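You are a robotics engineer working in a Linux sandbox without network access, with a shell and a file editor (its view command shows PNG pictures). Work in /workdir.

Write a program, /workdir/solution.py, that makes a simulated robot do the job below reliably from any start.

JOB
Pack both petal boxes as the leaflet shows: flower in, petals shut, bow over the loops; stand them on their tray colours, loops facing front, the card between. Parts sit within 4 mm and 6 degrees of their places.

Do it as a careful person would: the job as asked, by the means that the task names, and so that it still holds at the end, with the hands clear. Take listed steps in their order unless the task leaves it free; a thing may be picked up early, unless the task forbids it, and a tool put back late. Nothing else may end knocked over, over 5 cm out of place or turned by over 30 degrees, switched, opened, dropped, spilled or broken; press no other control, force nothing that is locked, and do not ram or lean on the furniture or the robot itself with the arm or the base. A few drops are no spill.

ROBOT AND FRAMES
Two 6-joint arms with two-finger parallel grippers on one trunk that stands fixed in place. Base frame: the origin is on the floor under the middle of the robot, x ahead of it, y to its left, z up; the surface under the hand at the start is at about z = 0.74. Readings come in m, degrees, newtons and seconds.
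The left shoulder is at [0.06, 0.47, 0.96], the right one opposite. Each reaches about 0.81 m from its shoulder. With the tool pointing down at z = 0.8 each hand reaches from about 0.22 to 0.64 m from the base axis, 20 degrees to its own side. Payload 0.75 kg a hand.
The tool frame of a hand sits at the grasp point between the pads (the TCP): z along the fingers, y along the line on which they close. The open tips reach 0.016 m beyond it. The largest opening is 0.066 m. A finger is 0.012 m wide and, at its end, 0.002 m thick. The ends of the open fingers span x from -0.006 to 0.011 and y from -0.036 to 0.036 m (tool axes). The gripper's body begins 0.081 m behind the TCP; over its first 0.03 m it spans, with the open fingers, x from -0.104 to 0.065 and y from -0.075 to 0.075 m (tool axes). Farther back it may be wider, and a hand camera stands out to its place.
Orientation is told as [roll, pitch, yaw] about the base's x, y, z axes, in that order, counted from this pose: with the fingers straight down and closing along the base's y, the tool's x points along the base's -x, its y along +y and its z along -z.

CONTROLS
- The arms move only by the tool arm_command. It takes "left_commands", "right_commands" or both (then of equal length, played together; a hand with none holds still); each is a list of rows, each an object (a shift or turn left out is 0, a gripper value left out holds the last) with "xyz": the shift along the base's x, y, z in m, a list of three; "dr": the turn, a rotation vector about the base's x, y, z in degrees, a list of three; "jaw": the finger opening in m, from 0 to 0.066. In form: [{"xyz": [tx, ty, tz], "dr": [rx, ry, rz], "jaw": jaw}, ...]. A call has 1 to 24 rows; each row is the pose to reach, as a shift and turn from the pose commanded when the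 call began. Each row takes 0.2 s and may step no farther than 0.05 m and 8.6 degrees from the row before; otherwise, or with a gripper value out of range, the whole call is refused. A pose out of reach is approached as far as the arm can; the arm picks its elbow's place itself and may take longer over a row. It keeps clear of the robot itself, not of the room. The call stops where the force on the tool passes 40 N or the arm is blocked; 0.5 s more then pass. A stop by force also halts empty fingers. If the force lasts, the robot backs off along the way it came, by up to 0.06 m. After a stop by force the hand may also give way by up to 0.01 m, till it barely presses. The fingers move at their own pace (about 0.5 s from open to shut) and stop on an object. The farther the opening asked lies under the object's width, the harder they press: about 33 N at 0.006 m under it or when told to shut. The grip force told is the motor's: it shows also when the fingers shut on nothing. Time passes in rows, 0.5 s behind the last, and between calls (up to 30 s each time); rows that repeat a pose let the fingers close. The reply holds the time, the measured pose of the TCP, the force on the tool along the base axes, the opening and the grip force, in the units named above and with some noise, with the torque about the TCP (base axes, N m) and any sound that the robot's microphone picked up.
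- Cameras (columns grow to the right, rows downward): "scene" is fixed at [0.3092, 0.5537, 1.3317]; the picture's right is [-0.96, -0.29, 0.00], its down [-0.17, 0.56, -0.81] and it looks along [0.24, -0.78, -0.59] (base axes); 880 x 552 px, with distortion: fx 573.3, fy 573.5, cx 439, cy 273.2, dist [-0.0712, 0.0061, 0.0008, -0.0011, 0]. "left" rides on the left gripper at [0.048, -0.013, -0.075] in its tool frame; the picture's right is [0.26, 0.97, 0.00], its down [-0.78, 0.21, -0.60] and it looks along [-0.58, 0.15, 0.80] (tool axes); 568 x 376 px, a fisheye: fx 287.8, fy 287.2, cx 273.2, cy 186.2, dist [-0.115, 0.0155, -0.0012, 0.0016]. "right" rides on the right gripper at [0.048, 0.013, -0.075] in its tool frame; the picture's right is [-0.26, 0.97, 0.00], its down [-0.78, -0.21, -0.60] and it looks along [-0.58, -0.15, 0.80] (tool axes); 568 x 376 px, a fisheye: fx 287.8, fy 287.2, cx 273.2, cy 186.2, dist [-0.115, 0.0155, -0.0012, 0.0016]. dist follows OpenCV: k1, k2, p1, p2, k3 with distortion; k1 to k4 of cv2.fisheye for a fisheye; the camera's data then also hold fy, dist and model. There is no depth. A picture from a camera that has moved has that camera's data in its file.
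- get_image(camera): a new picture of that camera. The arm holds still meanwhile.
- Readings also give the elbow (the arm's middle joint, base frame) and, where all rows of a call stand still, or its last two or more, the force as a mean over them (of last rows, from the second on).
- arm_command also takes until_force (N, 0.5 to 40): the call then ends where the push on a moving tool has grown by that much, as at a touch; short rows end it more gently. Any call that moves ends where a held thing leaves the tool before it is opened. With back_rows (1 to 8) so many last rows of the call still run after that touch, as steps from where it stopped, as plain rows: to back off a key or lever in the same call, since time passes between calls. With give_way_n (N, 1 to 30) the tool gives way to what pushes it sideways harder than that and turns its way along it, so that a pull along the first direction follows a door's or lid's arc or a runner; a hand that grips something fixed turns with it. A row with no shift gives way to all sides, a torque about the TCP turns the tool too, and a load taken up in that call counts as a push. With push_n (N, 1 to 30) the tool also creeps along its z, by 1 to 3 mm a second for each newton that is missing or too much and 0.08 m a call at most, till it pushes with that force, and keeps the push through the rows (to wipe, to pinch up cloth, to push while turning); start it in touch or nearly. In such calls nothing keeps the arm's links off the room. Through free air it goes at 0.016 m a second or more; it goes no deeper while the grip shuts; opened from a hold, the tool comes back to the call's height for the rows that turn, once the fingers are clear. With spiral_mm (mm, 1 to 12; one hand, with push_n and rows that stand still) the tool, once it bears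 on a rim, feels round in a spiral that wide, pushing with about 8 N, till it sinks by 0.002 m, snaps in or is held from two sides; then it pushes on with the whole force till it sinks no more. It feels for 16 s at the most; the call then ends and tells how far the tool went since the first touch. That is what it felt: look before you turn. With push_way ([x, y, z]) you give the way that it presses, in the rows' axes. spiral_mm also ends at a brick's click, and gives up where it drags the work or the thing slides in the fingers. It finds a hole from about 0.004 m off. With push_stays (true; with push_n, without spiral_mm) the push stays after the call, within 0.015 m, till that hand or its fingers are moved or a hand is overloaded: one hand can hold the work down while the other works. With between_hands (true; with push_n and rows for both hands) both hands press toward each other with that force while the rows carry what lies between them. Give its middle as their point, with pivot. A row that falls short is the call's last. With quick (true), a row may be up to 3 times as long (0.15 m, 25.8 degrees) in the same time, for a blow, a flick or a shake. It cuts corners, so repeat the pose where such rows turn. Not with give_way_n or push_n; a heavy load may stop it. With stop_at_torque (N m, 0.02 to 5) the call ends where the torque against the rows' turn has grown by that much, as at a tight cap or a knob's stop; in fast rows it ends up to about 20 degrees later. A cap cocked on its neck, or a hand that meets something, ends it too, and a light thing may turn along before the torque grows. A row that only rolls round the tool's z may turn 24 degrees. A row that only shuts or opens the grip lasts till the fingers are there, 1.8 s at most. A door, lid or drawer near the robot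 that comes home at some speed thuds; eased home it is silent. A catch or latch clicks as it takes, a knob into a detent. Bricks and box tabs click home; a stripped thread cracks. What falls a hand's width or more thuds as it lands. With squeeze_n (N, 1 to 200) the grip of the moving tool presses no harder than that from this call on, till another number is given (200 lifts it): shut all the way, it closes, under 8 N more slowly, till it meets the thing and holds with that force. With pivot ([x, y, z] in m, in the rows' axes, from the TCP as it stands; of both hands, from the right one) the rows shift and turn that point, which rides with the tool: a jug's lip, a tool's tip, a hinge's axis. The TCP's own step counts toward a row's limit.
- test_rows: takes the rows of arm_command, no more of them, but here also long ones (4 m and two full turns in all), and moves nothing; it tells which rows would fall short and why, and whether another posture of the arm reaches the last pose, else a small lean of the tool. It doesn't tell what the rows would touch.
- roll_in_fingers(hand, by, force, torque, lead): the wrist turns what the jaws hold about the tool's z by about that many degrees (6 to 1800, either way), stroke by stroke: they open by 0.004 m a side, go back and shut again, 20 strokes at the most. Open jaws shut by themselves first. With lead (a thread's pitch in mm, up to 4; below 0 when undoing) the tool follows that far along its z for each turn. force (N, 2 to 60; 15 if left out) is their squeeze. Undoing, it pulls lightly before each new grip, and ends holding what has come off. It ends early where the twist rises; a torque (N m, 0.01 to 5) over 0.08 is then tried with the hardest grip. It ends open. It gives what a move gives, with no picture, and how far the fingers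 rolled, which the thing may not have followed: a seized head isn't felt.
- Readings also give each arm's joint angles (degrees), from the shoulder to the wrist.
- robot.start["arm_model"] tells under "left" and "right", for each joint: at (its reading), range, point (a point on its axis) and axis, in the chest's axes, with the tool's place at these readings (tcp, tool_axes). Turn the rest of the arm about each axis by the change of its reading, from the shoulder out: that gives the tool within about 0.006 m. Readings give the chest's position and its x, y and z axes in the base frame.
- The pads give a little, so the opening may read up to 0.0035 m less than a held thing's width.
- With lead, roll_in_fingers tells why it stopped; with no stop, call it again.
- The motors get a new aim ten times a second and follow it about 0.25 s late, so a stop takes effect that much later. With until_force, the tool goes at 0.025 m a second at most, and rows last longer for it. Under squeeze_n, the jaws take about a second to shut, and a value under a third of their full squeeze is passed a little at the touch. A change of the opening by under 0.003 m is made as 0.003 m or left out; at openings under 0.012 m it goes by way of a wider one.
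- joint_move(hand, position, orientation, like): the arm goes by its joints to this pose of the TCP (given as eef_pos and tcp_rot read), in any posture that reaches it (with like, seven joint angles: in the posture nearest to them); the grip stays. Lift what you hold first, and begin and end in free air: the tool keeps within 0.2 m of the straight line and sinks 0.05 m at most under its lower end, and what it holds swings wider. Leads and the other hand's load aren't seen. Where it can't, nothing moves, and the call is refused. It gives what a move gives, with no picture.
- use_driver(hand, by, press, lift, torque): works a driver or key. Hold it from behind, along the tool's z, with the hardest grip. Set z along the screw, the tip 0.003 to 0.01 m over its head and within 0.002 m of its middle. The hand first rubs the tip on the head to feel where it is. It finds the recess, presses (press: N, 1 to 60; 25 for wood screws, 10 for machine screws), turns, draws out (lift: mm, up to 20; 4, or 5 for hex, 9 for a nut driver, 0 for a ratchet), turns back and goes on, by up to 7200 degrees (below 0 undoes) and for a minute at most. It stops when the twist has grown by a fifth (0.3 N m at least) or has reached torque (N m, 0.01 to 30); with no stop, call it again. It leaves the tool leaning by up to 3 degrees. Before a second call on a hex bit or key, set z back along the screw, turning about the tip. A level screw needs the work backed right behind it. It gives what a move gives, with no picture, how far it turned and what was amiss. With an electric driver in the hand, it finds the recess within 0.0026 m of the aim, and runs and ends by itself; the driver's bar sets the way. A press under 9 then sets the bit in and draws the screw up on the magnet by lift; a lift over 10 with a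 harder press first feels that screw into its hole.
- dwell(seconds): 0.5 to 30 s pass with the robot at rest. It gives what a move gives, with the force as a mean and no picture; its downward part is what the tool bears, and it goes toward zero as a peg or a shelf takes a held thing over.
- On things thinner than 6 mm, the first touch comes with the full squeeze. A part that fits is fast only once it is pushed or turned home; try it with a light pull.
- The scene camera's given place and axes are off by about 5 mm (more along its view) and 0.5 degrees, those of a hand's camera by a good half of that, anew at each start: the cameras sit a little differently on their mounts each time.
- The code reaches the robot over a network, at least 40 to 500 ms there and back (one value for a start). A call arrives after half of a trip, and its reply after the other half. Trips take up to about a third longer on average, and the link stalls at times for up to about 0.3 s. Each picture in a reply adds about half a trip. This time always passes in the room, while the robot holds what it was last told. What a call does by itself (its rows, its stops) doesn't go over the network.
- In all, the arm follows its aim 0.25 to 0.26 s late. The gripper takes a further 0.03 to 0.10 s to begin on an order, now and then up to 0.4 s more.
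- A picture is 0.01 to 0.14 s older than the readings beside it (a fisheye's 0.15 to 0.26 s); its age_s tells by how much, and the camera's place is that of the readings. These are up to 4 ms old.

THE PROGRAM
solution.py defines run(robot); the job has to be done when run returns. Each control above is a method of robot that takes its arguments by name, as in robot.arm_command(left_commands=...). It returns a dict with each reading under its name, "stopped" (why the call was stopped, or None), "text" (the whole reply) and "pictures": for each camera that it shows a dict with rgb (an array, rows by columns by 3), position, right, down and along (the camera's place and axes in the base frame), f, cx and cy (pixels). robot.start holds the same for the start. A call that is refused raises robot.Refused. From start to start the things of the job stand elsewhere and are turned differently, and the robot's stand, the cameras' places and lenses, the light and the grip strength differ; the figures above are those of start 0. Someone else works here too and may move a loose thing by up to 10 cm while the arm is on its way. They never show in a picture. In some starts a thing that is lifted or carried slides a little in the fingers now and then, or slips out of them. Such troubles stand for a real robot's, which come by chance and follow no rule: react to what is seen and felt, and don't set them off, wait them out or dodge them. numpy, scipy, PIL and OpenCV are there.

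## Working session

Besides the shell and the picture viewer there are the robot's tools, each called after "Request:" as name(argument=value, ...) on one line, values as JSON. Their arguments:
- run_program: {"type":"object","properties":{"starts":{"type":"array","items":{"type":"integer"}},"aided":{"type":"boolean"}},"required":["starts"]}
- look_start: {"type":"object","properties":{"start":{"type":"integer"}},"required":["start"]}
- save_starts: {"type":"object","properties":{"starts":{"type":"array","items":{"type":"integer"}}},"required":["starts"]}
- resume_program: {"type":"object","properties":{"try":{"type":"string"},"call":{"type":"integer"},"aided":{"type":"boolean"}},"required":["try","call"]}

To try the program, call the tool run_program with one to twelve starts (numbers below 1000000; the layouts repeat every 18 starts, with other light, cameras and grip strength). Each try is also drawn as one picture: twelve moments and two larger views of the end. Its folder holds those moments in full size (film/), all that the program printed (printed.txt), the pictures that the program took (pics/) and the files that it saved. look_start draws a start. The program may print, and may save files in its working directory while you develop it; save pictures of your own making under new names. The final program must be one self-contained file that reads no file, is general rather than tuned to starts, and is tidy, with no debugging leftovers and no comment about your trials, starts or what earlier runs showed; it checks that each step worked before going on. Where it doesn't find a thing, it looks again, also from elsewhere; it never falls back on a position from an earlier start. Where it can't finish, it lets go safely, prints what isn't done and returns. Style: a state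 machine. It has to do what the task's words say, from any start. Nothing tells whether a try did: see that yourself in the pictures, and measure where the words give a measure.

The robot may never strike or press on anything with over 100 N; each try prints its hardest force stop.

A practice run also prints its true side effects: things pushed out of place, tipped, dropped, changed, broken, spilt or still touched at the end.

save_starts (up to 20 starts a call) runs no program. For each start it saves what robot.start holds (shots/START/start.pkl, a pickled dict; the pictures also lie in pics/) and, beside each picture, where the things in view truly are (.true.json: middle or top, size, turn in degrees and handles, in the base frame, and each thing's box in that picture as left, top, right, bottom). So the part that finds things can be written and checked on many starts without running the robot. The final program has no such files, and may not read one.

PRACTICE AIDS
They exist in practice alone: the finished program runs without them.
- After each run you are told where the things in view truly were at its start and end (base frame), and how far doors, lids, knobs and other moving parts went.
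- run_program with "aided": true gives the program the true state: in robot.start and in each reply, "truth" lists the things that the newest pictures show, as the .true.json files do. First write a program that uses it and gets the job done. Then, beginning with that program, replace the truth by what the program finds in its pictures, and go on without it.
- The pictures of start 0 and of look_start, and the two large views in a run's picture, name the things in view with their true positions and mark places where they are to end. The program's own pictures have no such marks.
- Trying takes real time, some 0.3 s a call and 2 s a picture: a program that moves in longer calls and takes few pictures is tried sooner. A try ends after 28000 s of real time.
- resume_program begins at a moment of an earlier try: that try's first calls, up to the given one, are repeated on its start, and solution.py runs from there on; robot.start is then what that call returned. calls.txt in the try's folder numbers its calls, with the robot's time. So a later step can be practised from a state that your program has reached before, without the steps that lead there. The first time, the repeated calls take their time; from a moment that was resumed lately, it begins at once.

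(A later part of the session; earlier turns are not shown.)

```bash
cd /workdir && cat src/a_core.py
```

```text
from collections import Counter, namedtuple
from enum import Enum

import cv2
import numpy as np
from scipy.interpolate import CubicSpline, PchipInterpolator
from scipy.spatial import cKDTree

# Lengths are in m and angles in degrees unless a name or a comment says otherwise.
TABLE = 0.74
UP = np.array([0.0, 0.0, 1.0])
SIDE = {"left": -1, "right": 1}
OTHER = {"left": "right", "right": "left"}
OPEN = 0.066


class Trouble(Exception):
    """A step did not come out as it should."""


# ---------------------------------------------------------------- geometry

def turn(vector):
    return cv2.Rodrigues(np.radians(np.asarray(vector, float)))[0]


def turn_of(R):
    sine = np.array([R[2, 1] - R[1, 2], R[0, 2] - R[2, 0], R[1, 0] - R[0, 1]]) / 2
    size, cosine = np.linalg.norm(sine), (np.trace(R) - 1) / 2
    if size < 1e-7:
        return np.degrees(cv2.Rodrigues(R)[0].ravel())
    return sine / size * np.degrees(np.arctan2(size, cosine))


def Rz(angle):
    c, s = np.cos(np.radians(angle)), np.sin(np.radians(angle))
    return np.array([[c, -s, 0], [s, c, 0], [0, 0, 1]])


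def Ry(angle):
    c, s = np.cos(np.radians(angle)), np.sin(np.radians(angle))
    return np.array([[c, 0, s], [0, 1, 0], [-s, 0, c]])


def wrap(angle, period=360):
    return (angle + period / 2) % period - period / 2


def heading(vector):
    return np.degrees(np.arctan2(vector[1], vector[0]))


def squared(M):
    u, _, v = np.linalg.svd(M)
    return u @ v


DOWN = np.diag([-1.0, 1.0, -1.0])


def from_rpy(rpy):
    return Rz(rpy[2]) @ Ry(rpy[1]) @ turn([rpy[0], 0, 0]) @ DOWN


def to_rpy(R):
    M = R @ DOWN
    return np.degrees([np.arctan2(M[2, 1], M[2, 2]), -np.arcsin(np.clip(M[2, 0], -1, 1)),
                       np.arctan2(M[1, 0], M[0, 0])])


def pointing(toward, tilt, roll=0.0):
    """Tool axes with the fingers leaning by tilt toward a heading; at roll 0 the camera is underneath."""
    return Rz(toward) @ Ry(-tilt) @ Rz(roll) @ DOWN


# ---------------------------------------------------------------- the arms

UPPER_ARM, ELBOW_BEND, FOREARM, HAND = 0.3059, 11.31, 0.3, 0.2
JOINT_LOW = np.array([-170, -100, 22, -170, -102, -172])
JOINT_HIGH = np.array([170, 68, 172, 170, 122, 172])
TIP = np.array([0.0037, 0.0, 0.016])    # middle of the fingers' ends, tool frame


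def shoulder(hand):
    return np.array([0.06, -0.47 * SIDE[hand], 0.96])


def links(hand, q):
    """Elbow, wrist and the tool's axes."""
    s = SIDE[hand]
    base = Rz(s * q[0])
    fore = base @ Ry(q[1] + q[2])
    elbow = shoulder(hand) + UPPER_ARM * (base @ Ry(q[1] + ELBOW_BEND))[:, 2]
    return elbow, elbow + FOREARM * fore[:, 2], fore @ Rz(s * q[3]) @ Ry(q[4]) @ Rz(s * q[5])


def forward(hand, q):
    _, wrist, R = links(hand, q)
    return wrist + HAND * R[:, 2], R


def postures(hand, p, R):
    """The joint angles, for both ways of the wrist, that put the tool at this pose."""
    s = SIDE[hand]
    w = p - HAND * R[:, 2] - shoulder(hand)
    d = np.linalg.norm(w)
    if not 0.05 < d < UPPER_ARM + FOREARM:
        return []
    bend = np.degrees(np.arccos((d * d - UPPER_ARM ** 2 - FOREARM ** 2) / (2 * UPPER_ARM * FOREARM)))
    lean = np.degrees(np.arccos(w[2] / d) - np.arccos((d * d + UPPER_ARM ** 2 - FOREARM ** 2) / (2 * UPPER_ARM * d)))
    M = (Rz(heading(w)) @ Ry(lean + bend)).T @ R
    a, b, c = heading(M[:, 2]), np.degrees(np.arccos(np.clip(M[2, 2], -1, 1))), heading([-M[2, 0], M[2, 1]])
    arm = [s * heading(w), lean - ELBOW_BEND, bend + ELBOW_BEND]
    return [np.array(arm + [s * a, b, s * c]), np.array(arm + [wrap(s * a + 180), -b, wrap(s * c + 180)])]


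def nearest_posture(hand, p, R, near):
    found = [near + wrap(q - near) for q in postures(hand, p, R)]
    return min(found, key=lambda q: np.abs(q - near).sum()) if found else None


def within_limits(q):
    return q is not None and bool(np.all(q > JOINT_LOW) and np.all(q < JOINT_HIGH))


def between(start, end, step, angle_step):
    """Poses along a straight line, without the first."""
    spin = turn_of(end[1] @ start[1].T)
    n = max(1, int(np.ceil(max(np.linalg.norm(end[0] - start[0]) / step, np.linalg.norm(spin) / angle_step))))
    return [(start[0] + (end[0] - start[0]) * i / n, turn(spin * i / n) @ start[1]) for i in range(1, n + 1)]


class Arm:
    """One arm, with a model of its joints' sag and friction that learns from every free move."""

    def __init__(self, hand, reading):
        self.hand = hand
        self.offset = np.zeros(6)          # true joint angles less the readings
        self.learnt = np.zeros((2, 6))     # extra lag of each joint, going down and going up
        self.read(reading)
        self.command = self.read_pose

    def read(self, reading):
        hand = self.hand
        self.read_pose = np.array(reading[hand + "_eef_pos"]), from_rpy(reading[hand + "_tcp_rot"])
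        told = np.delete(reading[hand + "_joint angles"], 2)
        q = nearest_posture(hand, *self.read_pose, told)
        self.q = q if q is not None and np.abs(q - told).max() < 0.5 else told
        self.width = reading[hand + "_gripper_width"]
        self.force = np.array(reading[hand + "_wrist_force"])

    @property
    def pose(self):
        return forward(self.hand, self.q + self.offset)

    def lag(self, q, way):
        """How far each joint stays from its command while it moves in this way (-1 to 1)."""
        s = SIDE[self.hand]
        elbow, wrist, R = links(self.hand, q)
        out, fore = Rz(s * q[0])[:, 0], (wrist - elbow) / FOREARM
        at_elbow = out @ (0.39 * fore + 0.09 * R[:, 2])
        at_shoulder = at_elbow + 2 * out @ (elbow - shoulder(self.hand))
        weight = np.cross(R[:, 2], -UP)
        pitch_axis = R @ Rz(-s * q[5])[:, 1]
        sag = np.array([0, 1.48 * at_shoulder, 1.27 * at_elbow, 0.65 * s * fore @ weight, 0.3 * pitch_axis @ weight, 0])
        friction = np.array([0.16, 0.17 + 0.87 * abs(at_shoulder), 0.48, 0.17, 0.2, 0.18])
        idle = np.array([0, -0.18, 0, 0, 0, 0]) * (1 - way * way)
        return sag + idle - friction * way + self.learnt[0] * (1 - way) / 2 + self.learnt[1] * (1 + way) / 2

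    def joint_path(self, poses, q=None):
        """True joint angles along the poses, or None where the arm cannot follow them."""
        q = self.q + self.offset if q is None else q
        path = []
        for p, R in poses:
            nxt = nearest_posture(self.hand, p, R, q)
            if not within_limits(nxt) or np.abs(nxt - q).max() > 35:
                return None
            path.append(nxt)
            q = nxt
        return path

    def commands(self, path):
        """The poses to command so that the joints run along the path, and the way in which each ends."""
        last, way, out = self.q, np.zeros(6), []
        for true in path:
            q = true - self.offset
            if np.abs(q - last).max() > 1e-6:
                way = np.tanh((q - last) / 0.04)
            out.append(forward(self.hand, q - self.lag(q, way)))
            last = q
        return out, way

    def learn(self, goal, way):
        miss = self.q + self.offset - goal
        if np.abs(miss).max() < 2.5:
            for side, moved in enumerate((way < -0.7, way > 0.7)):
                self.learnt[side] += 0.35 * np.clip(miss, -0.6, 0.6) * moved


class Arms:
    """Moves both arms by true poses."""

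    def __init__(self, robot):
        self.robot = robot
        self.arm = {hand: Arm(hand, robot.start) for hand in SIDE}

    def __getitem__(self, hand):
        return self.arm[hand]

    def take(self, reply):
        for arm in self.arm.values():
            arm.read(reply)
        return reply

    def send(self, rows, **options):
        """Command rows of (position, axes, jaw) for each hand; gives the reason for a stop, or None."""
        count = max(len(r) for r in rows.values())
        for first in range(0, count, 24):
            call, ends = {}, {}
            for hand, poses in rows.items():
                piece = (poses + poses[-1:] * count)[first:min(first + 24, count)]
                p0, R0 = self[hand].command
                call[hand + "_commands"] = [
                    {"xyz": (p - p0).tolist(), "dr": turn_of(R @ R0.T).tolist(), **({} if jaw is None else {"jaw": float(jaw)})}
                    for p, R, jaw in piece]
                ends[hand] = piece[-1][:2]
            reply = self.take(self.robot.arm_command(**call, **options))
            stop = reply["stopped"] or next((key for key in reply if "out of reach" in key), None)
            for hand in rows:
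                self[hand].command = self[hand].read_pose if stop else ends[hand]
            if stop:
                return stop
        return None

    def play(self, plans, free=True, **options):
        """Run rows of (true joint angles, jaw) for each hand; gives the reason for a stop, or None."""
        rows, ways = {}, {}
        for hand, plan in plans.items():
            poses, ways[hand] = self[hand].commands([q for q, _ in plan])
            rows[hand], last = [], self[hand].command
            for pose, (_, jaw) in zip(poses, plan):
                rows[hand] += [(*piece, jaw) for piece in between(last, pose, 0.048, 8.3)]
                last = pose
        stop = self.send(rows, **options)
        if free and not stop:
            for hand, plan in plans.items():
                self[hand].learn(plan[-1][0], ways[hand])
        return stop

    def nudge(self, joint, steps):
        """Shift the command of one joint by these steps for each hand, so that the other joints stay as they are."""
        rows = {}
        for hand, angles in steps.items():
            q = nearest_posture(hand, *self[hand].command, self[hand].q)
            rows[hand] = [(*forward(hand, q + angle * np.eye(6)[joint]), None) for angle in angles]
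        return self.send(rows)

    def plan(self, hand, waypoints, step=0.03, angle_step=7.5):
        """Rows along straight lines through waypoints (position, axes) or (position, axes, jaw)."""
        poses, jaws, last = [], [], self[hand].pose
        for point in waypoints:
            line = between(last, point[:2], step, angle_step)
            poses += line
            jaws += [point[2] if len(point) > 2 else None] * len(line)
            last = point[:2]
        path = self[hand].joint_path(poses)
        if path is None:
            raise Trouble(f"the {hand} arm cannot follow a path")
        return list(zip(path, jaws))

    def settle(self, goals, within=0.0008, tries=3):
        """Correct small misses of the poses {hand: (position, axes)}."""
        for _ in range(tries):
            off = {hand: goal for hand, goal in goals.items() if np.linalg.norm(self[hand].pose[0] - goal[0]) > within}
            if not off:
                return
            self.play({hand: self.plan(hand, [goal]) * 2 for hand, goal in off.items()})

    def jaws(self, hands, width, rows=1, **options):
        self.take(self.robot.arm_command(**{hand + "_commands": [{"jaw": float(width)}] * rows for hand in hands}, **options))

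    def jaw(self, hand, width, rows=1, **options):
        self.jaws([hand], width, rows, **options)
        return self[hand].width

    def rest(self):
        """A hand's picture is older than the readings, so the arm has to have been still for a while."""
        self.take(self.robot.dwell(seconds=0.5))

    def jump(self, hand, q):
        """Go by the joints to these true angles."""
        arm = self[hand]
        told = q - arm.offset
        p, R = forward(hand, told)
        reply = self.take(self.robot.joint_move(hand=hand, position=p.tolist(), orientation=to_rpy(R).tolist(),
                                                like=np.insert(told, 2, 0.0).tolist()))
        arm.command = arm.read_pose if reply["stopped"] else (p, R)
        return reply["stopped"]
```

```bash
cd /workdir && cat src/c_moves.py
```

```text
# ---------------------------------------------------------------- where a hand can be

ORIGIN = np.zeros(3), np.eye(3)


def at_tip(tip, R):
    """The tool pose that has the fingers' ends at this point."""
    return np.asarray(tip, float) - R @ TIP, R


def tip_of(pose):
    return pose[0] + pose[1] @ TIP


def drawn_back(pose, by):
    return pose[0] - pose[1][:, 2] * by, pose[1]


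def raised(pose, by):
    return pose[0] + UP * by, pose[1]


def no_lower(pose, height):
    return raised(pose, max(0.0, height - tip_of(pose)[2]))


def carried(pose, start, end):
    """Where a pose goes that rides on a frame which moves from start to end."""
    spin = end[1] @ start[1].T
    return end[0] + spin @ (pose[0] - start[0]), spin @ pose[1]


HAND_CORNERS = np.array([[x, y * side, z] for x, y, z in ((0.03, 0.075, -0.065), (-0.03, 0.075, -0.065), (0.03, 0.075, -0.11),
                                                          (-0.03, 0.075, -0.11), (0.068, 0.03, -0.07), (0.068, 0.03, -0.11),
                                                          (-0.112, 0.021, -0.1)) for side in (-1, 1)])
STAND_FRONT, STAND_TOP = 0.179, 0.864       # the robot's own stand, with a margin


def strain(hand, pose):
    """How awkward a pose is for an arm; infinite where the arm cannot take it."""
    found = postures(hand, *pose)
    wrist, corners = pose[0] - HAND * pose[1][:, 2], pose[0] + HAND_CORNERS @ pose[1].T
    if (not found or not within_limits(found[0]) or abs(found[0][5]) > 162 or found[0][4] < 15 or wrist[0] < 0.19
            or np.any((corners[:, 0] < STAND_FRONT) & (corners[:, 2] < STAND_TOP))):
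        return np.inf
    stretch = np.linalg.norm(wrist - shoulder(hand))
    return (max(0, stretch - 0.52) / 0.04) ** 2 + (max(0, 0.25 - wrist[0]) / 0.05) ** 2 + (found[0][5] / 160) ** 4


def gap(pose, jaw, points):
    """About how far the hand stays from the points."""
    x, y, z = ((points - pose[0]) @ pose[1]).T
    y, back = np.abs(y) - jaw / 2, TIP[2] - z
    fingers = np.max([-0.0013 - 0.33 * back - x, x - 0.0088 - 0.21 * back, -y, y - 0.002 - 0.39 * back, -back], 0)
    body = np.max([np.abs(x) - 0.027, y - 0.045, 0.071 - back], 0)
    cameras = np.max([x - 0.068, -0.113 - x, y + jaw / 2 - 0.03, np.where(x > 0, 0.085, 0.11) - back], 0)
    return min(fingers.min(), body.min(), cameras.min())


def crowding(pose, jaw, points):
    room = gap(pose, jaw, points)
    return np.inf if room < 0.002 else (max(0, 0.012 - room) / 0.004) ** 2


def from_line(points, a, b):
    """The level distances of points from the line between a and b."""
    way = (b - a)[:2]
    t = np.clip((points[:, :2] - a[:2]) @ way / (way @ way + 1e-9), 0, 1)
    return np.linalg.norm(points[:, :2] - a[:2] - t[:, None] * way, axis=1)


# ---------------------------------------------------------------- how things are gripped

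Grip = namedtuple("Grip", "jaw squeeze widths release radius hang")
GRIPS = {"box": Grip(0.02, 10, (-1, 0.004), 0.02, 0.1, 0.035),
         "shut box": Grip(OPEN, 6, (0.049, 0.058), OPEN, 0.04, 0),
         "flower": Grip(0.056, 6, (0.028, 0.041), 0.047, 0.02, 0),
         "bow": Grip(0.06, 8, (0.02, 0.056), 0.058, 0.03, 0),
         "card": Grip(0.024, 10, (-1, 0.005), 0.016, 0.036, 0.002),
         "tray": Grip(0.042, 10, (0.046, 0.067), 0.042, 0.14, 0)}
# How far a thing's values may be off in the hand: the fingers centre and square it, but it may slide between them.
IN_HAND = {"flower": [0.004, 0.0015, 0.004, 0.1, 0.1, 0.1], "bow": [0.004, 0.0007, 0.004, 2, 1.5, 4],
           "box": [0.003, 0.001, 0.003, 2, 1.5, 3, 2, 2, 2, 2], "card": [0.005, 0.0003, 0.001, 0.5, 0.5, 4, 0.0001]}
Transfer = namedtuple("Transfer", "cost hand pick goal")
Held = namedtuple("Held", "hand name grip inside")      # inside: the thing's frame in the tool's


def leaning(point, low, axes, leans):
    """Grips about a point, leaning round the line on which the fingers close, with the tips down to low."""
    for R in (axes, axes @ Rz(180)):
        for lean in leans:
            tool = R @ Ry(lean)
            depth = (point[2] - low - 0.005 * abs(np.sin(np.radians(lean)))) / -tool[2, 2]
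            yield (lean / 22) ** 2, at_tip(point + tool[:, 2] * depth, tool)


def grips(name, values):
    """The poses in which a thing can be taken, each with a cost."""
    kind, (p, R) = kind_of(name), frame(values)
    if kind == "box":
        for k in (1, 3):
            origin, axes = petal_frame(k, values[6 + k])
            tip = p + R @ (origin + axes @ [0.0095, 0, 0.044])
            for roll in (90, -90):
                for lean in (0, 12, -12):
                    yield (lean / 10) ** 2, at_tip(tip, R @ pointing(90 * k + 180, 15, roll) @ Ry(lean))
    elif kind == "flower":
        waist, low = (0.015, 0.007) if name == "rose" else (0.008, 0.003)
        for toward in range(0, 180, 30):
            yield from leaning(p + UP * waist, p[2] + low, pointing(toward, 0), (0, 15, -15, 30, -30))
    elif kind == "bow":
        for across, extra in ((0, 0), (90, 8)):
            for cost, pose in leaning(p + UP * 0.006, p[2] + 0.003, R @ Rz(across) @ DOWN, (0, 12, -12, 24, -24, 36, -36)):
                yield cost + extra, pose
    elif kind == "card":
        for tilt in (0, 4, -4, 8, -8):
            for cost, pose in leaning(p + UP * 0.044, p[2] + 0.034, R @ turn([tilt, 0, 0]) @ DOWN, (0, 10, -10, 20, -20, 30, -30)):
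                yield cost + (tilt / 4) ** 2, pose
    else:
        for x in POCKET_AT.values():
            for diagonal in (45, -45):
                yield from leaning(p + R @ [x, 0, 0.013], p[2] + 0.008, R @ pointing(diagonal, 0), range(-40, 41, 10))


# The leaflet leans away at the back of the table, and other work lies at its left end.
LEAFLET = np.array([[0.63 + 0.55 * z, y, TABLE + z] for z in np.arange(0.02, 0.27, 0.03) for y in np.arange(-0.24, 0.3, 0.03)])
OTHER_WORK = np.array([[x, y, TABLE + z] for x in np.arange(0.22, 0.5, 0.02) for y, z in ((0.47, 0.03), (0.5, 0.06), (0.54, 0.06))])


class Hands:
    """Moves the hands round what stands on the table, and takes things from place to place."""

    def __init__(self, robot):
        self.arms = Arms(robot)
        self.eyes = Eyes(robot, self.arms)
        self.world = self.eyes.world
        self.holder = None          # the frame of the card's holder
        self.holding = None
        self.taken_from = None      # the held thing's frame when it was taken
        self.slipped = False        # whether the robot has felt it leave the fingers
        self.packed = set()         # things that have become part of a box

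    def points(self, name, values=None):
        """Points on a thing."""
        values = self.world[name] if values is None else values
        if name == "tray":
            return placed(TRAY, *frame(values))[1]
        return np.vstack([shape[1] for shape in looks_of(name, values, UP).values()])

    def obstacles(self, *but):
        known = [self.points(name) for name in THINGS if self.eyes.sightings[name] and name not in (*but, *self.packed)]
        return np.vstack(known + [LEAFLET, OTHER_WORK] + ([placed(HOLDER, *self.holder)[1]] if self.holder else []))

    def together(self, paths, step=0.02, **options):
        """Move hands through their waypoints."""
        stop = self.arms.play({hand: self.arms.plan(hand, path, step) for hand, path in paths.items()}, **options)
        if stop:
            self.slipped |= "left the tool" in stop
            raise Trouble(f"a move was stopped: {stop}")

    def go(self, hand, *waypoints, **options):
        self.together({hand: waypoints}, **options)

    def hover(self, hand, pose):
        """Stop exactly at a pose in free air."""
        self.go(hand, pose, pose)
        self.arms.settle({hand: pose})

    def feel_down(self, hand, pose, depth):
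        """Lower a hand from a pose in small steps, until something stops it or it has gone this deep."""
        stalls, height = 0, self.arms[hand].pose[0][2]
        while stalls < 2 and height > pose[0][2] - depth:
            self.go(hand, (np.r_[pose[0][:2], height - 0.0025], pose[1]), free=False)
            before, height = height, self.arms[hand].pose[0][2]
            stalls = stalls + 1 if before - height < 0.001 else 0

    def rest_pose(self, hand):
        return at_tip([0.27, -0.45 * SIDE[hand], TABLE + 0.2], pointing(0, 0))

    def park(self, hand):
        if np.linalg.norm(self.arms[hand].pose[0] - self.rest_pose(hand)[0]) > 0.03:
            self.travel(hand, self.rest_pose(hand), alone=False)

    def travel(self, hand, goal, jaw=OPEN, alone=True):
        """Take an empty hand to a pose, over whatever stands between."""
        if alone:
            self.park(OTHER[hand])
        start, points = self.arms[hand].pose, self.obstacles()
        far = np.linalg.norm(start[0] - goal[0]) > 0.06 or np.linalg.norm(turn_of(goal[1] @ start[1].T)) > 25
        if not far:
            return self.go(hand, (*goal, jaw))
        self.eyes.new_posture(hand)
        near = (from_line(points, start[0], goal[0]) < 0.11) & (points[:, 2] < TABLE + 0.11) & (points[:, 0] < 0.63)
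        height = max(points[near, 2], default=TABLE) + 0.04
        start = self.arms[hand].pose
        out = drawn_back(start, min(0.05, max(0, height - tip_of(start)[2])))
        ends = [postures(hand, *no_lower(pose, height)) for pose in (out, goal)]
        if not all(ends):
            raise Trouble(f"the {hand} arm cannot rise over the things")
        a, b = ends[0][0], ends[1][0]
        fine = [no_lower(forward(hand, a + (b - a) * t), height) for t in np.linspace(0, 1, 41)]
        effort = np.cumsum([max(np.linalg.norm(p[0] - q[0]) / 0.038, np.linalg.norm(turn_of(p[1] @ q[1].T)) / 6.8)
                            for p, q in zip(fine, fine[1:])])
        shares = np.interp(np.linspace(0, effort[-1], int(effort[-1]) + 2), np.r_[0, effort], np.linspace(0, 1, 41))
        across = [(*no_lower(forward(hand, a + (b - a) * t), height), jaw) for t in shares]
        self.go(hand, out, across[0][:2], *across, across[-1], (*goal, jaw), step=0.042)

    def look(self, hand, *names):
        """Take a picture with a hand's camera; gives those of the things that show."""
        view = self.eyes.view(hand)
        return [name for name in names if self.eyes.sight(view, name)]

    def route(self, hand, name, start, end):
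        """Waypoints that carry a thing level and low from one tool pose to above another, or None."""
        grip, points = GRIPS[kind_of(name)], self.obstacles(name)
        away = from_line(points, tip_of(start), tip_of(end))
        if kind_of(name) == "box":
            away = away - 0.05
        under = max(points[(away < grip.radius + 0.012) & (points[:, 0] < 0.63), 2], default=TABLE)
        beside = max(points[(away < 0.12) & (points[:, 0] < 0.63), 2], default=TABLE)
        above = {"box": 0.04, "card": 0.036}.get(kind_of(name), 0.007) + grip.hang
        height = max(under + above + 0.014, beside - 0.045, tip_of(start)[2] + 0.02 + grip.hang, tip_of(end)[2] + 0.025 + grip.hang)
        start, end = no_lower(start, height), no_lower(end, height)
        spin = heading((end[1] @ start[1].T)[:, 0])
        rest = turn_of(end[1] @ (Rz(spin) @ start[1]).T)
        for way in (spin, spin - 360 * np.sign(spin)):
            count = int(max(np.linalg.norm(end[0] - start[0]) / 0.026, abs(way) / 6.5)) + 1
            poses = [at_tip(tip_of(start) + (tip_of(end) - tip_of(start)) * t, turn(rest * t) @ Rz(way * t) @ start[1])
                     for t in np.linspace(0, 1, count + 1)]
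            if all(strain(hand, pose) < np.inf for pose in poses) and self.arms[hand].joint_path(poses, postures(hand, *start)[0]):
                return poses
        return None

    def plan(self, name, goals, *hosts):
        """The easiest way to take a thing to one of the goals (cost, frame), or None; hosts are to receive it."""
        values, points = self.world[name], self.obstacles(name, *hosts)
        kind, now = kind_of(name), frame(values)
        jaw, goals = GRIPS[kind].jaw, sorted(goals, key=lambda goal: goal[0])
        picks = []
        for cost, pose in grips(name, values):
            costs = {hand: cost + strain(hand, pose) + 0.2 * strain(hand, drawn_back(pose, 0.08)) for hand in SIDE}
            if min(costs.values()) < np.inf:
                near = crowding(pose, jaw, points)
                picks += [(cost + near, hand, pose) for hand, cost in costs.items()]
        best = Transfer(1e3, None, None, None)
        for cost, hand, pose in sorted(picks, key=lambda pick: pick[0]):
            for extra, goal in goals:
                if cost + extra >= best.cost:
                    break
                place = carried(pose, now, goal)
                total = cost + extra + strain(hand, place) + np.linalg.norm(turn_of(goal[1] @ now[1].T)) / 200
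                if total < best.cost:
                    total += crowding(place, GRIPS[kind].release, points)
                if total < best.cost and (kind == "tray" or self.route(hand, name, pose, place)):
                    best = Transfer(total, hand, pose, goal)
        return best if best.hand else None

    def reach_for(self, name, goals, *hosts):
        """Bring a hand before a thing and look at it there, until it is where the grip was planned for."""
        for _ in range(4):
            transfer = self.plan(name, goals, *hosts)
            if transfer is None:
                raise Trouble(f"no grip takes the {name} where it is to go")
            before = frame(self.world[name])
            self.travel(transfer.hand, drawn_back(transfer.pick, 0.09 if kind_of(name) in ("box", "tray") else 0.07))
            if not self.look(transfer.hand, name):
                self.eyes.lose(name)
                raise Trouble(f"the {name} is not where it was")
            now = frame(self.world[name])
            if np.linalg.norm(now[0] - before[0]) < 0.012 and np.linalg.norm(turn_of(now[1] @ before[1].T)) < 7:
                return transfer._replace(pick=carried(transfer.pick, before, now))
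        raise Trouble(f"the {name} does not stay in place")

    def close_on(self, name, transfer):
        hand, grip = transfer.hand, GRIPS[kind_of(name)]
        before = (*drawn_back(transfer.pick, 0.028), grip.jaw)
        self.go(hand, before, before, before, squeeze_n=grip.squeeze)
        self.go(hand, transfer.pick, step=0.008)
        width = self.arms.jaw(hand, OPEN if name == "tray" else 0, squeeze_n=grip.squeeze)
        if not grip.widths[0] < width < grip.widths[1]:
            self.arms.jaw(hand, grip.jaw)
            raise Trouble(f"the grip on the {name} is {width * 1000:.0f} mm wide")
        self.hold(hand, name, grip)

    def hold(self, hand, name, grip):
        """Note how a thing sits between the fingers."""
        self.taken_from, self.slipped = frame(self.world[name]), False
        self.holding = Held(hand, name, grip, carried(self.taken_from, self.arms[hand].pose, ORIGIN))

    def still_held(self):
        """The fingers' width tells it, but not for thin card."""
        least = self.holding.grip.widths[0]
        return self.arms[self.holding.hand].width > least if least > 0 else not self.slipped

    def feel_held(self):
        if not self.still_held():
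            raise Trouble(f"the {self.holding.name} has slipped out of the fingers")

    def held_frame(self):
        return carried(self.holding.inside, ORIGIN, self.arms[self.holding.hand].pose)

    def pose_for(self, goal):
        """The tool pose that puts the held thing into this frame."""
        return carried(ORIGIN, self.holding.inside, goal)

    def expect(self, name, where, spread, more=None):
        """Believe a thing to be in this frame, give or take the spread of its six values and of its petals."""
        more = self.world[name][6:] if more is None else more
        self.world.put(name, np.r_[values_of(*where), more],
                       np.r_[spread[:6], [spread[6] if kind_of(name) == "box" else 0.0005] * len(more)])

    def check_held(self, *others):
        """Look how the thing sits in the fingers, and at others; gives whether all of them show."""
        hand, name, _, (p, R) = self.holding
        self.feel_held()
        kind, view = kind_of(name), self.eyes.view(hand)
        seen = [self.eyes.sight(view, other) for other in others]
        view.in_hand = True
        values = np.r_[values_of(DOWN @ p, DOWN @ R), [0] if kind == "card" else self.world[name][6:]]
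        values[[1, 3, 4]] = 0, 90 * np.round(values[3] / 90), 0
        fit = self.eyes.attempt(view, name, values, np.array(IN_HAND[kind]), (24, 16, 10, 6, 4, 3))
        if fit.fitting < 0.5 or fit.in_sight < 0.2:
            return False
        self.holding = self.holding._replace(inside=carried(frame(fit.x[self.world.at[name]]), self.world.camera(view, fit.x),
                                                            mounted(hand, self.world[hand + " mount"])))
        return all(seen)

    def touch_down(self, level):
        """Lower the held thing on to a level, which tells how deep it hangs in the fingers, and raise it again."""
        hand = self.holding.hand
        pose = self.arms[hand].pose
        start = raised(pose, level + 0.009 - self.held_frame()[0][2])
        self.go(hand, start)
        self.feel_down(hand, start, 0.016)
        p, R = self.held_frame()
        self.holding = self.holding._replace(inside=carried((np.r_[p[:2], level], R), self.arms[hand].pose, ORIGIN))
        self.go(hand, raised(self.arms[hand].pose, 0.006), pose, free=False)

    def carry(self, goal):
        """Lift the held thing and bring it over its goal."""
        hand, name = self.holding[:2]
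        route = self.route(hand, name, self.arms[hand].pose, self.pose_for(goal))
        if route is None:
            raise Trouble(f"the {name} cannot be carried to its goal")
        self.eyes.loose.discard(name)
        self.go(hand, route[0], step=0.012)
        self.feel_held()
        self.eyes.new_posture(hand)
        self.go(hand, *route, step=0.035)
        self.feel_held()

    def let_go(self, spread):
        """Open the fingers, draw the hand back and expect the thing where it was let go."""
        hand, name, grip, _ = self.holding
        kind, where = kind_of(name), self.held_frame()
        self.arms.jaw(hand, grip.release)
        self.holding = None
        pose = self.arms[hand].pose
        self.go(hand, drawn_back(pose, 0.03), step=0.01)
        self.go(hand, (*drawn_back(pose, 0.09 if kind in ("box", "tray") else 0.07), OPEN), squeeze_n=200)
        self.expect(name, where, spread)
```

```bash
cd /workdir && sed -n 1,370p src/b_vision.py
```

```text
# ---------------------------------------------------------------- pictures

# Colours as (log red/green, log blue/green), counted from those of the table's wood.
HUES = {"wood": (0, 0), "green": (-0.36, 0.17), "pink": (0.01, 0.39), "green felt": (-0.65, 0), "pink felt": (0.5, 0.57),
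        "peony": (0, 0.77), "rose": (-0.12, -0.3), "bow": (-1.0, -0.28), "grey": (-0.18, 0.3), "brass": (0.14, -0.36)}
FRINGE = {"bow": ("green felt",)}       # what a colour turns into where it blurs with the wood
IN_FRONT = {"box": ("bow", "rose", "peony"), "tray": ("green", "pink", "grey")}      # colours that may hide a kind of thing
HUE_INDEX = {name: i for i, name in enumerate(HUES)}
HAND_CAMERA = {
    "left": (np.array([0.0481, -0.0127, -0.0748]),
             squared([[0.2561, -0.7755, -0.5771], [0.9667, 0.2056, 0.1527], [0, -0.5969, 0.8023]])),
    "right": (np.array([0.0481, 0.0127, -0.0748]),
              squared([[-0.2561, -0.7755, -0.5771], [0.9667, -0.2056, -0.1527], [0, -0.5969, 0.8023]]))}


def sample(image, uv):
    uv = np.clip(uv, -100, 5000).astype(np.float32)
    return cv2.remap(image, uv[..., 0], uv[..., 1], cv2.INTER_LINEAR, borderMode=cv2.BORDER_CONSTANT, borderValue=0)


def solid(mask, size=3):
    """A mask without its specks and thin fringes."""
    return cv2.morphologyEx(mask.astype(np.uint8), cv2.MORPH_OPEN, np.ones((size, size), np.uint8)) > 0


class Lens:
    def __init__(self, picture):
        self.fisheye = picture["model"] == "fisheye"
        self.f = np.array([picture["f"], picture["fy"]])
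        self.centre = np.array([picture["cx"], picture["cy"]])
        self.dist = picture["dist"]
        height, width = picture["rgb"].shape[:2]
        self.grid = self.rays(np.stack(np.meshgrid(np.arange(width), np.arange(height)), -1)).astype(np.float32)

    def _spread(self, t):
        d, t2 = self.dist, t * t
        return 1 + t2 * (d[0] + t2 * (d[1] + t2 * (d[2] + t2 * d[3])))

    def _warp(self, x, y):
        d, r2 = self.dist, x * x + y * y
        k = 1 + r2 * (d[0] + r2 * (d[1] + r2 * d[4]))
        return np.stack([x * k + 2 * d[2] * x * y + d[3] * (r2 + 2 * x * x),
                         y * k + d[2] * (r2 + 2 * y * y) + 2 * d[3] * x * y], -1)

    def project(self, points, pose):
        X = (points - pose[0]) @ pose[1]
        if self.fisheye:
            r = np.hypot(X[..., 0], X[..., 1]) + 1e-12
            t = np.arctan2(r, X[..., 2])
            return X[..., :2] * (t * self._spread(t) / r)[..., None] * self.f + self.centre
        flat = np.clip(X[..., :2] / np.maximum(X[..., 2:], 1e-3), -1.5, 1.5)
        return self._warp(flat[..., 0], flat[..., 1]) * self.f + self.centre

    def rays(self, uv):
        seen = (np.asarray(uv, float) - self.centre) / self.f
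        if self.fisheye:
            t = bent = np.linalg.norm(seen, axis=-1, keepdims=True) + 1e-12
            for _ in range(12):
                t = bent / self._spread(t)
            return np.concatenate([seen / bent * np.sin(t), np.cos(t)], -1)
        flat = seen
        for _ in range(8):
            flat = flat + seen - self._warp(flat[..., 0], flat[..., 1])
        rays = np.concatenate([flat, np.ones_like(flat[..., :1])], -1)
        return rays / np.linalg.norm(rays, axis=-1, keepdims=True)


def on_level(pose, rays, z=TABLE):
    """Where the rays of a camera meet a level plane."""
    d = rays @ pose[1].T
    return pose[0] + d * ((z - pose[0][2]) / np.minimum(d[..., 2], -1e-3))[..., None]


class View:
    """A picture whose pixels are sorted by colour."""

    def __init__(self, camera, picture, lens, arm=None, wood=None):
        self.camera, self.lens = camera, lens
        self.q, self.width = (arm.q, arm.width) if arm else (None, None)
        self.told = np.array(picture["position"]), squared(np.transpose([picture[k] for k in ("right", "down", "along")]))
        self.rgb = cv2.GaussianBlur(picture["rgb"].astype(np.float32), (0, 0), 0.7)
        log = np.log(self.rgb + 4)
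        colour = np.stack([log[..., 0] - log[..., 1], log[..., 2] - log[..., 1], log[..., 1]], -1)
        X, few = on_level(self.told, lens.grid[::4, ::4]), colour[::4, ::4]
        table = ((X[..., 0] > 0.22) & (X[..., 0] < 0.68) & (np.abs(X[..., 1]) < 0.6) & (few[..., 2] > 4)
                 & (few[..., 0] > 0.08) & (few[..., 1] < -0.24) & (few[..., 1] > -0.55))
        self.wood = np.median(few[table], 0) if table.sum() > 300 or wood is None else wood
        self.hue, self.light = colour[..., :2] - self.wood[:2], colour[..., 2] - self.wood[2]
        glare = (self.rgb > 248).astype(np.float32)     # an overexposed channel gives only a bound
        miss, bias = self.hue[:, :, None] - np.float32(list(HUES.values())), glare[..., 1:2] - glare[..., ::2]
        self.kind = (np.where(miss * bias[:, :, None] > 0, 0.25 * miss, miss) ** 2).sum(-1).argmin(-1)
        self.dark = solid((self.light < -0.62) & self.shows("grey", "pink", "green")
                          | (self.light < -1.2) & ~self.shows("bow", "peony") | (self.light < -2))
        self.in_hand = False        # whether places are told in the hand's own frame, with z up along the fingers

    def shows(self, *names):
        return np.isin(self.kind, [HUE_INDEX[name] for name in names])

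    def hide_fingers(self, pose):
        """The fingers mirror the wood's colour."""
        image = np.zeros(self.dark.shape, np.uint8)
        for side in (-1, 1):
            corners = self.lens.project((FINGER + [0, self.width / 2, 0]) * [1, side, 1], pose)
            cv2.fillConvexPoly(image, cv2.convexHull(np.round(corners).astype(np.int32)), 1)
        self.dark |= (image > 0) & self.shows("wood", "brass")

    def grooves(self):
        return cv2.morphologyEx(self.light.astype(np.float32), cv2.MORPH_BLACKHAT, np.ones((13, 13), np.uint8)) > 0.55

    def mask(self, *names):
        return self.grooves() if names == ("slot",) else self.shows(*names) & ~self.dark

    def refine(self, points, normals):
        """Move edge points to where the colour is halfway between its two sides."""
        colours = sample(self.rgb, points[:, None] + normals[:, None] * np.linspace(-2.5, 2.5, 11)[:, None])
        change = colours[:, :1] - colours[:, -1:]
        share = np.clip(((colours - colours[:, -1:]) * change).sum(-1) / ((change * change).sum(-1) + 1e-6), 0, 1)
        return points + normals * ((share[:, 1:] + share[:, :-1]).sum(1) / 4 - 2.5)[:, None]

    def normals(self, points, tangents, pose):
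        uv = self.lens.project(points, pose)
        along = self.lens.project(points + 0.01 * tangents, pose) - uv
        return uv, along[:, ::-1] * [1, -1] / (np.linalg.norm(along, axis=1, keepdims=True) + 1e-12)

    def draw(self, quads, pose, zoom=1):
        image = np.zeros(np.multiply(self.dark.shape, zoom), np.uint8)
        for quad in np.round((self.lens.project(quads, pose) * zoom + (zoom - 1) / 2) * 8).astype(np.int32):
            cv2.fillConvexPoly(image, quad, 255, 8, 3)
        return image

    def match(self, shape, pose, mask, reach, hidden, lowest):
        """Pair the outline of a shape, above the lowest height, with edges of the mask up to reach pixels away.

        Gives the indices of the shape's points, the edge points, the normals, the number of points in sight
        and the number of points on the outline.
        """
        quads, points, tangents = shape
        uv, n = self.normals(points, tangents, pose)
        filled = sample(self.draw(quads, pose, 2), (uv[:, None] + n[:, None] * np.array([-2.2, -0.9, 0.9, 2.2])[:, None]) * 2 + 0.5) > 128
        outward, inward = (filled == [1, 1, 0, 0]).all(1), (filled == [0, 0, 1, 1]).all(1)
        n[inward] *= -1
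        index = np.nonzero((outward | inward) & (points[:, 2] > lowest))[0]
        if not len(index):
            return index, uv[:0], n[:0], 0, 0
        uv, n, k = uv[index], n[index], np.arange(-reach - 3, reach + 4.0)
        line = uv[:, None] + n[:, None] * k[:, None]
        inside = sample(mask.astype(np.float32), line)
        clear = sample((~hidden).astype(np.float32), line)
        span = len(k) - 6
        clear = np.min([clear[:, i:i + span] for i in range(7)], 0) > 0.7
        step = clear * sum(inside[:, i:i + span] - inside[:, i + 4:i + 4 + span] for i in range(3)) / 3
        best = (step - 0.3 * np.abs(k[3:-3]) / reach).argmax(1)
        good = step[np.arange(len(best)), best] > 0.6
        edge = self.refine(uv + n * k[3:-3][best][:, None], n)
        return index[good], edge[good], n[good], int((good | clear[:, reach]).sum()), len(index)


# ---------------------------------------------------------------- shapes: (quads, edge points, their tangents)

def strip(a, b, across=0):
    """The surface between two polylines."""
    a, b = np.asarray(a, float), np.asarray(b, float)
    points = [(a[:-1] + a[1:]) / 2, (b[:-1] + b[1:]) / 2] + [a + (b - a) * (i + 0.5) / across for i in range(across)]
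    tangents = [a[1:] - a[:-1], b[1:] - b[:-1]] + [b - a] * across
    return np.stack([a[:-1], a[1:], b[1:], b[:-1]], 1), np.vstack(points), np.vstack(tangents)


def joined(shapes):
    return tuple(np.concatenate(part) for part in zip(*shapes))


def placed(shape, p, R):
    return shape[0] @ R.T + p, shape[1] @ R.T + p, shape[2] @ R.T


def outline(corners, per_side):
    corners = np.asarray(corners, float)
    t = np.linspace(0, len(corners), len(corners) * per_side + 1)
    return np.stack([np.interp(t, np.arange(len(corners) + 1), np.append(c, c[0])) for c in corners.T], 1)


def rectangle(half_x, half_y, z, per_side=6):
    return outline([[half_x, half_y, z], [-half_x, half_y, z], [-half_x, -half_y, z], [half_x, -half_y, z]], per_side)


def panel(corners, per_side=10):
    ring = outline(corners, per_side)
    return np.array([corners], float), (ring[1:] + ring[:-1]) / 2, ring[1:] - ring[:-1]


def block(half_x, half_y, low, high, per_side=10):
    a, b = rectangle(half_x, half_y, low, per_side), rectangle(half_x, half_y, high, per_side)
    uprights = strip(a[::per_side], b[::per_side], per_side // 2)
    return np.vstack([uprights[0], b[None, :-1:per_side]]), *joined([uprights, strip(a, b)])[1:]


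CIRCLE = np.array([[np.cos(t), np.sin(t), 0] for t in np.linspace(0, 2 * np.pi, 25)])


def round_shape(*profile):
    """A solid of revolution from (radius, height) in mm."""
    rings = [(CIRCLE * radius + UP * z) / 1000 for radius, z in profile]
    return joined([strip(a, b) for a, b in zip(rings, rings[1:])])


def petal_edge(height, knots, inward, half_width):
    """The edge of a shut petal from its profile in mm; x runs inward from the crease and z up."""
    t = np.linspace(0, 1, 17)
    return np.c_[CubicSpline(knots, inward)(t), PchipInterpolator(knots, half_width)(t), t * height] / 1000


CREASE, FLAT = np.array([0.028, 0, 0.0007]), 72.0      # FLAT: the petals' angle in an unfolded box
SIDE_EDGE = petal_edge(51.8, [0, 0.15, 0.3, 0.45, 0.6, 0.75, 0.88, 0.96, 1], [0, 0, 0.3, 1, 2.6, 5.5, 9.9, 14, 16.7],
                       [26.6, 26.1, 25.7, 24.8, 23.3, 20.1, 15.4, 9.7, 5.5])
LOOP_EDGE = petal_edge(62.9, [0, 0.15, 0.3, 0.45, 0.6, 0.75, 0.88, 1], [0, -0.8, -0.5, 0.8, 4, 10, 18.4, 28.9],
                       [26.5, 26.5, 26.1, 24.7, 21.5, 16, 9.6, 4])
CARDBOARD = 0.55        # half a petal's thickness, as an angle about its crease
RING = np.array([0.0265, 0, 0.0701])
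SIDE_PETAL = strip(SIDE_EDGE, SIDE_EDGE * [1, -1, 1], 5)
LOOP_PETAL = joined([strip(LOOP_EDGE, LOOP_EDGE * [1, -1, 1], 5),
                     strip(RING + CIRCLE[:, ::-1] * 0.0139, RING + CIRCLE[:, ::-1] * 0.0073)])
BOX_FLOOR = (rectangle(0.028, 0.028, 0.0007, 1)[None, :4], np.zeros((0, 3)), np.zeros((0, 3)))


def petal_frame(k, angle):
    """Origin and axes of a petal in its box; petals 0 and 2, on the box's x, carry the loops."""
    return Rz(90 * k) @ CREASE, Rz(90 * k) @ Ry(angle) @ np.diag([-1.0, 1, 1])


def box_shape(angles):
    return joined([placed(SIDE_PETAL if k % 2 else LOOP_PETAL, *petal_frame(k, angles[k])) for k in range(4)] + [BOX_FLOOR])


def bow_shape():
    """The bow's collar runs along its y."""
    parts = [block(0.00825, 0.0205, 0, 0.012, 6)]
    out = (1 - CIRCLE[::2, :1]) / 2
    rise = UP * (0.0065 + 0.0058 * CIRCLE[::2, 1:2] * (0.55 + 0.75 * out))
    near, far = (np.array(a) + out * (np.array(b) - a) + rise
                 for a, b in (([0.009, 0.002, 0], [0.0265, 0.009, 0]), ([0.0055, 0.008, 0], [0.0195, 0.0205, 0])))
    parts += [strip(near * [i, j, 1], far * [i, j, 1], 3) for i in (-1, 1) for j in (-1, 1)]
    knots = [strip(CIRCLE[::3] * 0.0038 + [x, 0, 0.006], np.tile([x, 0, 0.006], (9, 1))) for x in (-0.008, 0.008)]
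    return placed(joined(parts + knots), 0, 1.02 * np.eye(3))      # blur makes it look a little larger


def card_shape(sunk):
    """As much of the card as stands above this height."""
    corners = np.array([[0.035, 0, sunk], [0.035, 0, 0.05], [-0.035, 0, 0.05], [-0.035, 0, sunk], [0.035, 0, sunk]])
    front, back = corners + [0, 0.0005, 0], corners - [0, 0.0005, 0]
    return joined([panel(front[:4], 24), panel(back[:4], 24), strip(front, back)])


def hollow(x, half, floor, rim, eye):
    """As much of the floor of a hollow in the tray as shows from the eye."""
    eye, half = eye - [x, 0, 0], np.array(half)
    seen = eye[:2] + (np.array([-half, half]) - eye[:2]) * (eye[2] - floor) / (eye[2] - rim)
    (x0, y0), (x1, y1) = np.clip(seen, -half, half)
    return panel([[x + a, b, floor] for a, b in ((x0, y0), (x1, y0), (x1, y1), (x0, y1))])


POCKET_AT = {"green": -0.09, "pink": 0.09}      # along the tray's x
POCKET_HALF, POCKET_FLOOR, POCKET_RIM, TRAY_TOP = 0.0297, 0.006, 0.0165, 0.018
TRAY_HALF = 0.1325, 0.041
TRAY, HOLDER = block(*TRAY_HALF, 0, TRAY_TOP), block(0.05, 0.03, 0, 0.02)
SLOT = panel([[0.036 * i, 0.0015 * j, POCKET_RIM] for i, j in ((1, 1), (-1, 1), (-1, -1), (1, -1))])
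BOW = bow_shape()
FLOWERS = {"rose": round_shape((10, 1), (16, 7), (18.6, 15), (17, 23), (10, 29), (0, 30)),
           "peony": round_shape((12.3, 1), (18, 7), (16.4, 13), (9.2, 19), (0, 21.5))}

ROUGH = {"flower": 0.0015}      # by how much a kind of thing differs from its shape


def frame(values):
    """Place and axes of a thing; its values begin with x, y, z, yaw and its lean about the base's x and y."""
    return values[:3], turn([values[4], values[5], 0]) @ Rz(values[3])


def values_of(p, R):
    axis = np.cross(UP, R[:, 2])
    lean = axis / (np.linalg.norm(axis) + 1e-12) * np.degrees(np.arccos(np.clip(R[2, 2], -1, 1)))
    return np.r_[p, heading(turn(-lean) @ R[:, 0]), lean[:2]]


def kind_of(name):
    return "flower" if name in FLOWERS else name.split()[-1]


def sees_slot(tray, eye):
    p, R = frame(tray)
    return np.linalg.norm(eye - p) < 0.26 and abs((eye - p) @ R[:, 1]) < 0.4 * (eye - p)[2]


def looks_of(name, values, eye):
    """The coloured parts of a thing, as {colour: shape}.

    A box's further values are its petals' angles; the card's is the depth to which it is sunk in a slot.
    """
    kind, (p, R) = kind_of(name), frame(values)
    if kind == "tray":
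        parts = {colour + " felt": hollow(x, [POCKET_HALF] * 2, POCKET_FLOOR, POCKET_RIM, R.T @ (eye - p))
                 for colour, x in POCKET_AT.items()}
        parts["slot"] = SLOT
    elif kind == "box":
        parts = {name.split()[0]: box_shape(values[6:])}
    elif kind == "card":
        parts = {"grey": card_shape(values[6])}
    else:
        parts = {"bow": BOW} if kind == "bow" else {name: FLOWERS[name]}
    return {colour: placed(shape, p, R) for colour, shape in parts.items()}


# ---------------------------------------------------------------- the fingers, seen by their own camera

# The corners of a finger's end in the tool frame, with y counted from its pad.
FINGER = np.array([[8.79, 0, 15.9], [-1.34, 0, 15.88], [-22.31, 5.33, -48], [9.07, 1.86, 14.13], [20.41, 23.05, -39.5]]) / 1000


def finger_edges(width):
    """Points on the outlines of both fingers, their tangents, and a point inside the finger for each."""
    lines = ((*FINGER[0:2], np.linspace(0.25, 0.75, 5)), (*FINGER[1:3], np.linspace(0.06, 0.6, 16)),
             (*FINGER[3:5], np.linspace(0.06, 0.7, 16)))
    side = np.array([0, width / 2, 0])
    points = np.vstack([a + (b - a) * t[:, None] for a, b, t in lines]) + side
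    tangents = np.vstack([np.tile(b - a, (len(t), 1)) for a, b, t in lines])
    inner = np.tile(side + [0.004, 0.005, -0.008], (len(points), 1))
    return [np.vstack([part, part * [1, -1, 1]]) for part in (points, tangents, inner)]


def mounted(hand, mount):
    return HAND_CAMERA[hand][0] + mount[:3], turn(mount[3:]) @ HAND_CAMERA[hand][1]


def find_mount(view):
    """How the camera sits on its hand, from the outline of the open fingers."""
    spread = np.array([0.003] * 3 + [0.25] * 3)
    points, tangents, inner = finger_edges(view.width)
    z = np.zeros(6)
    for reach in (25, 20, 12, 8, 5, 3, 3):
        pose = mounted(view.camera, z * spread)
        uv, n = view.normals(points, tangents, pose)
        n *= np.sign(((uv - view.lens.project(inner, pose)) * n).sum(1))[:, None]
        k = np.arange(-reach - 2, reach + 3.0)
        red = sample(view.rgb[..., 0], uv[:, None] + n[:, None] * k[:, None])
        rise = (red[:, 4:] + red[:, 3:-1] - red[:, 1:-3] - red[:, :-4]) / 2 * (red[:, :-4] < 95)
        good = rise.max(1) > 30
        edge = view.refine(uv + n * k[2:-2][rise.argmax(1)][:, None], n)

        def misses(z):
            return ((view.lens.project(points, mounted(view.camera, z * spread)) - edge) * n).sum(1)[good]
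        r = misses(z)
        J = np.transpose([(misses(z + 1e-3 * e) - r) / 1e-3 for e in np.eye(6)])
        w = 1 / (max(reach / 3, 0.7) ** 2 + r * r)
        z = z - np.linalg.solve((J.T * w) @ J + np.eye(6), (J.T * w) @ r + z)
    return z * spread, int((np.abs(r) < 0.7).sum())


# ---------------------------------------------------------------- the gaps between petals, seen from close by

def petal_rim(profile, heights, k, angle, beside):
    """Points, in the box's frame, on that edge of petal k which meets the petal beside it."""
    origin, axes = petal_frame(k, angle)
    return origin + (CubicSpline(profile[:, 2], profile)(heights) * [1, 1 if (beside - k) % 4 == 1 else -1, 1]) @ axes.T


def across(uv, outward):
    """The normals of curves in a picture."""
    along = np.gradient(uv, axis=-2)
    n = along[..., ::-1] * [1, -1] / np.linalg.norm(along, axis=-1, keepdims=True)
    return n * np.sign((n * outward).sum(-1, keepdims=True))
```

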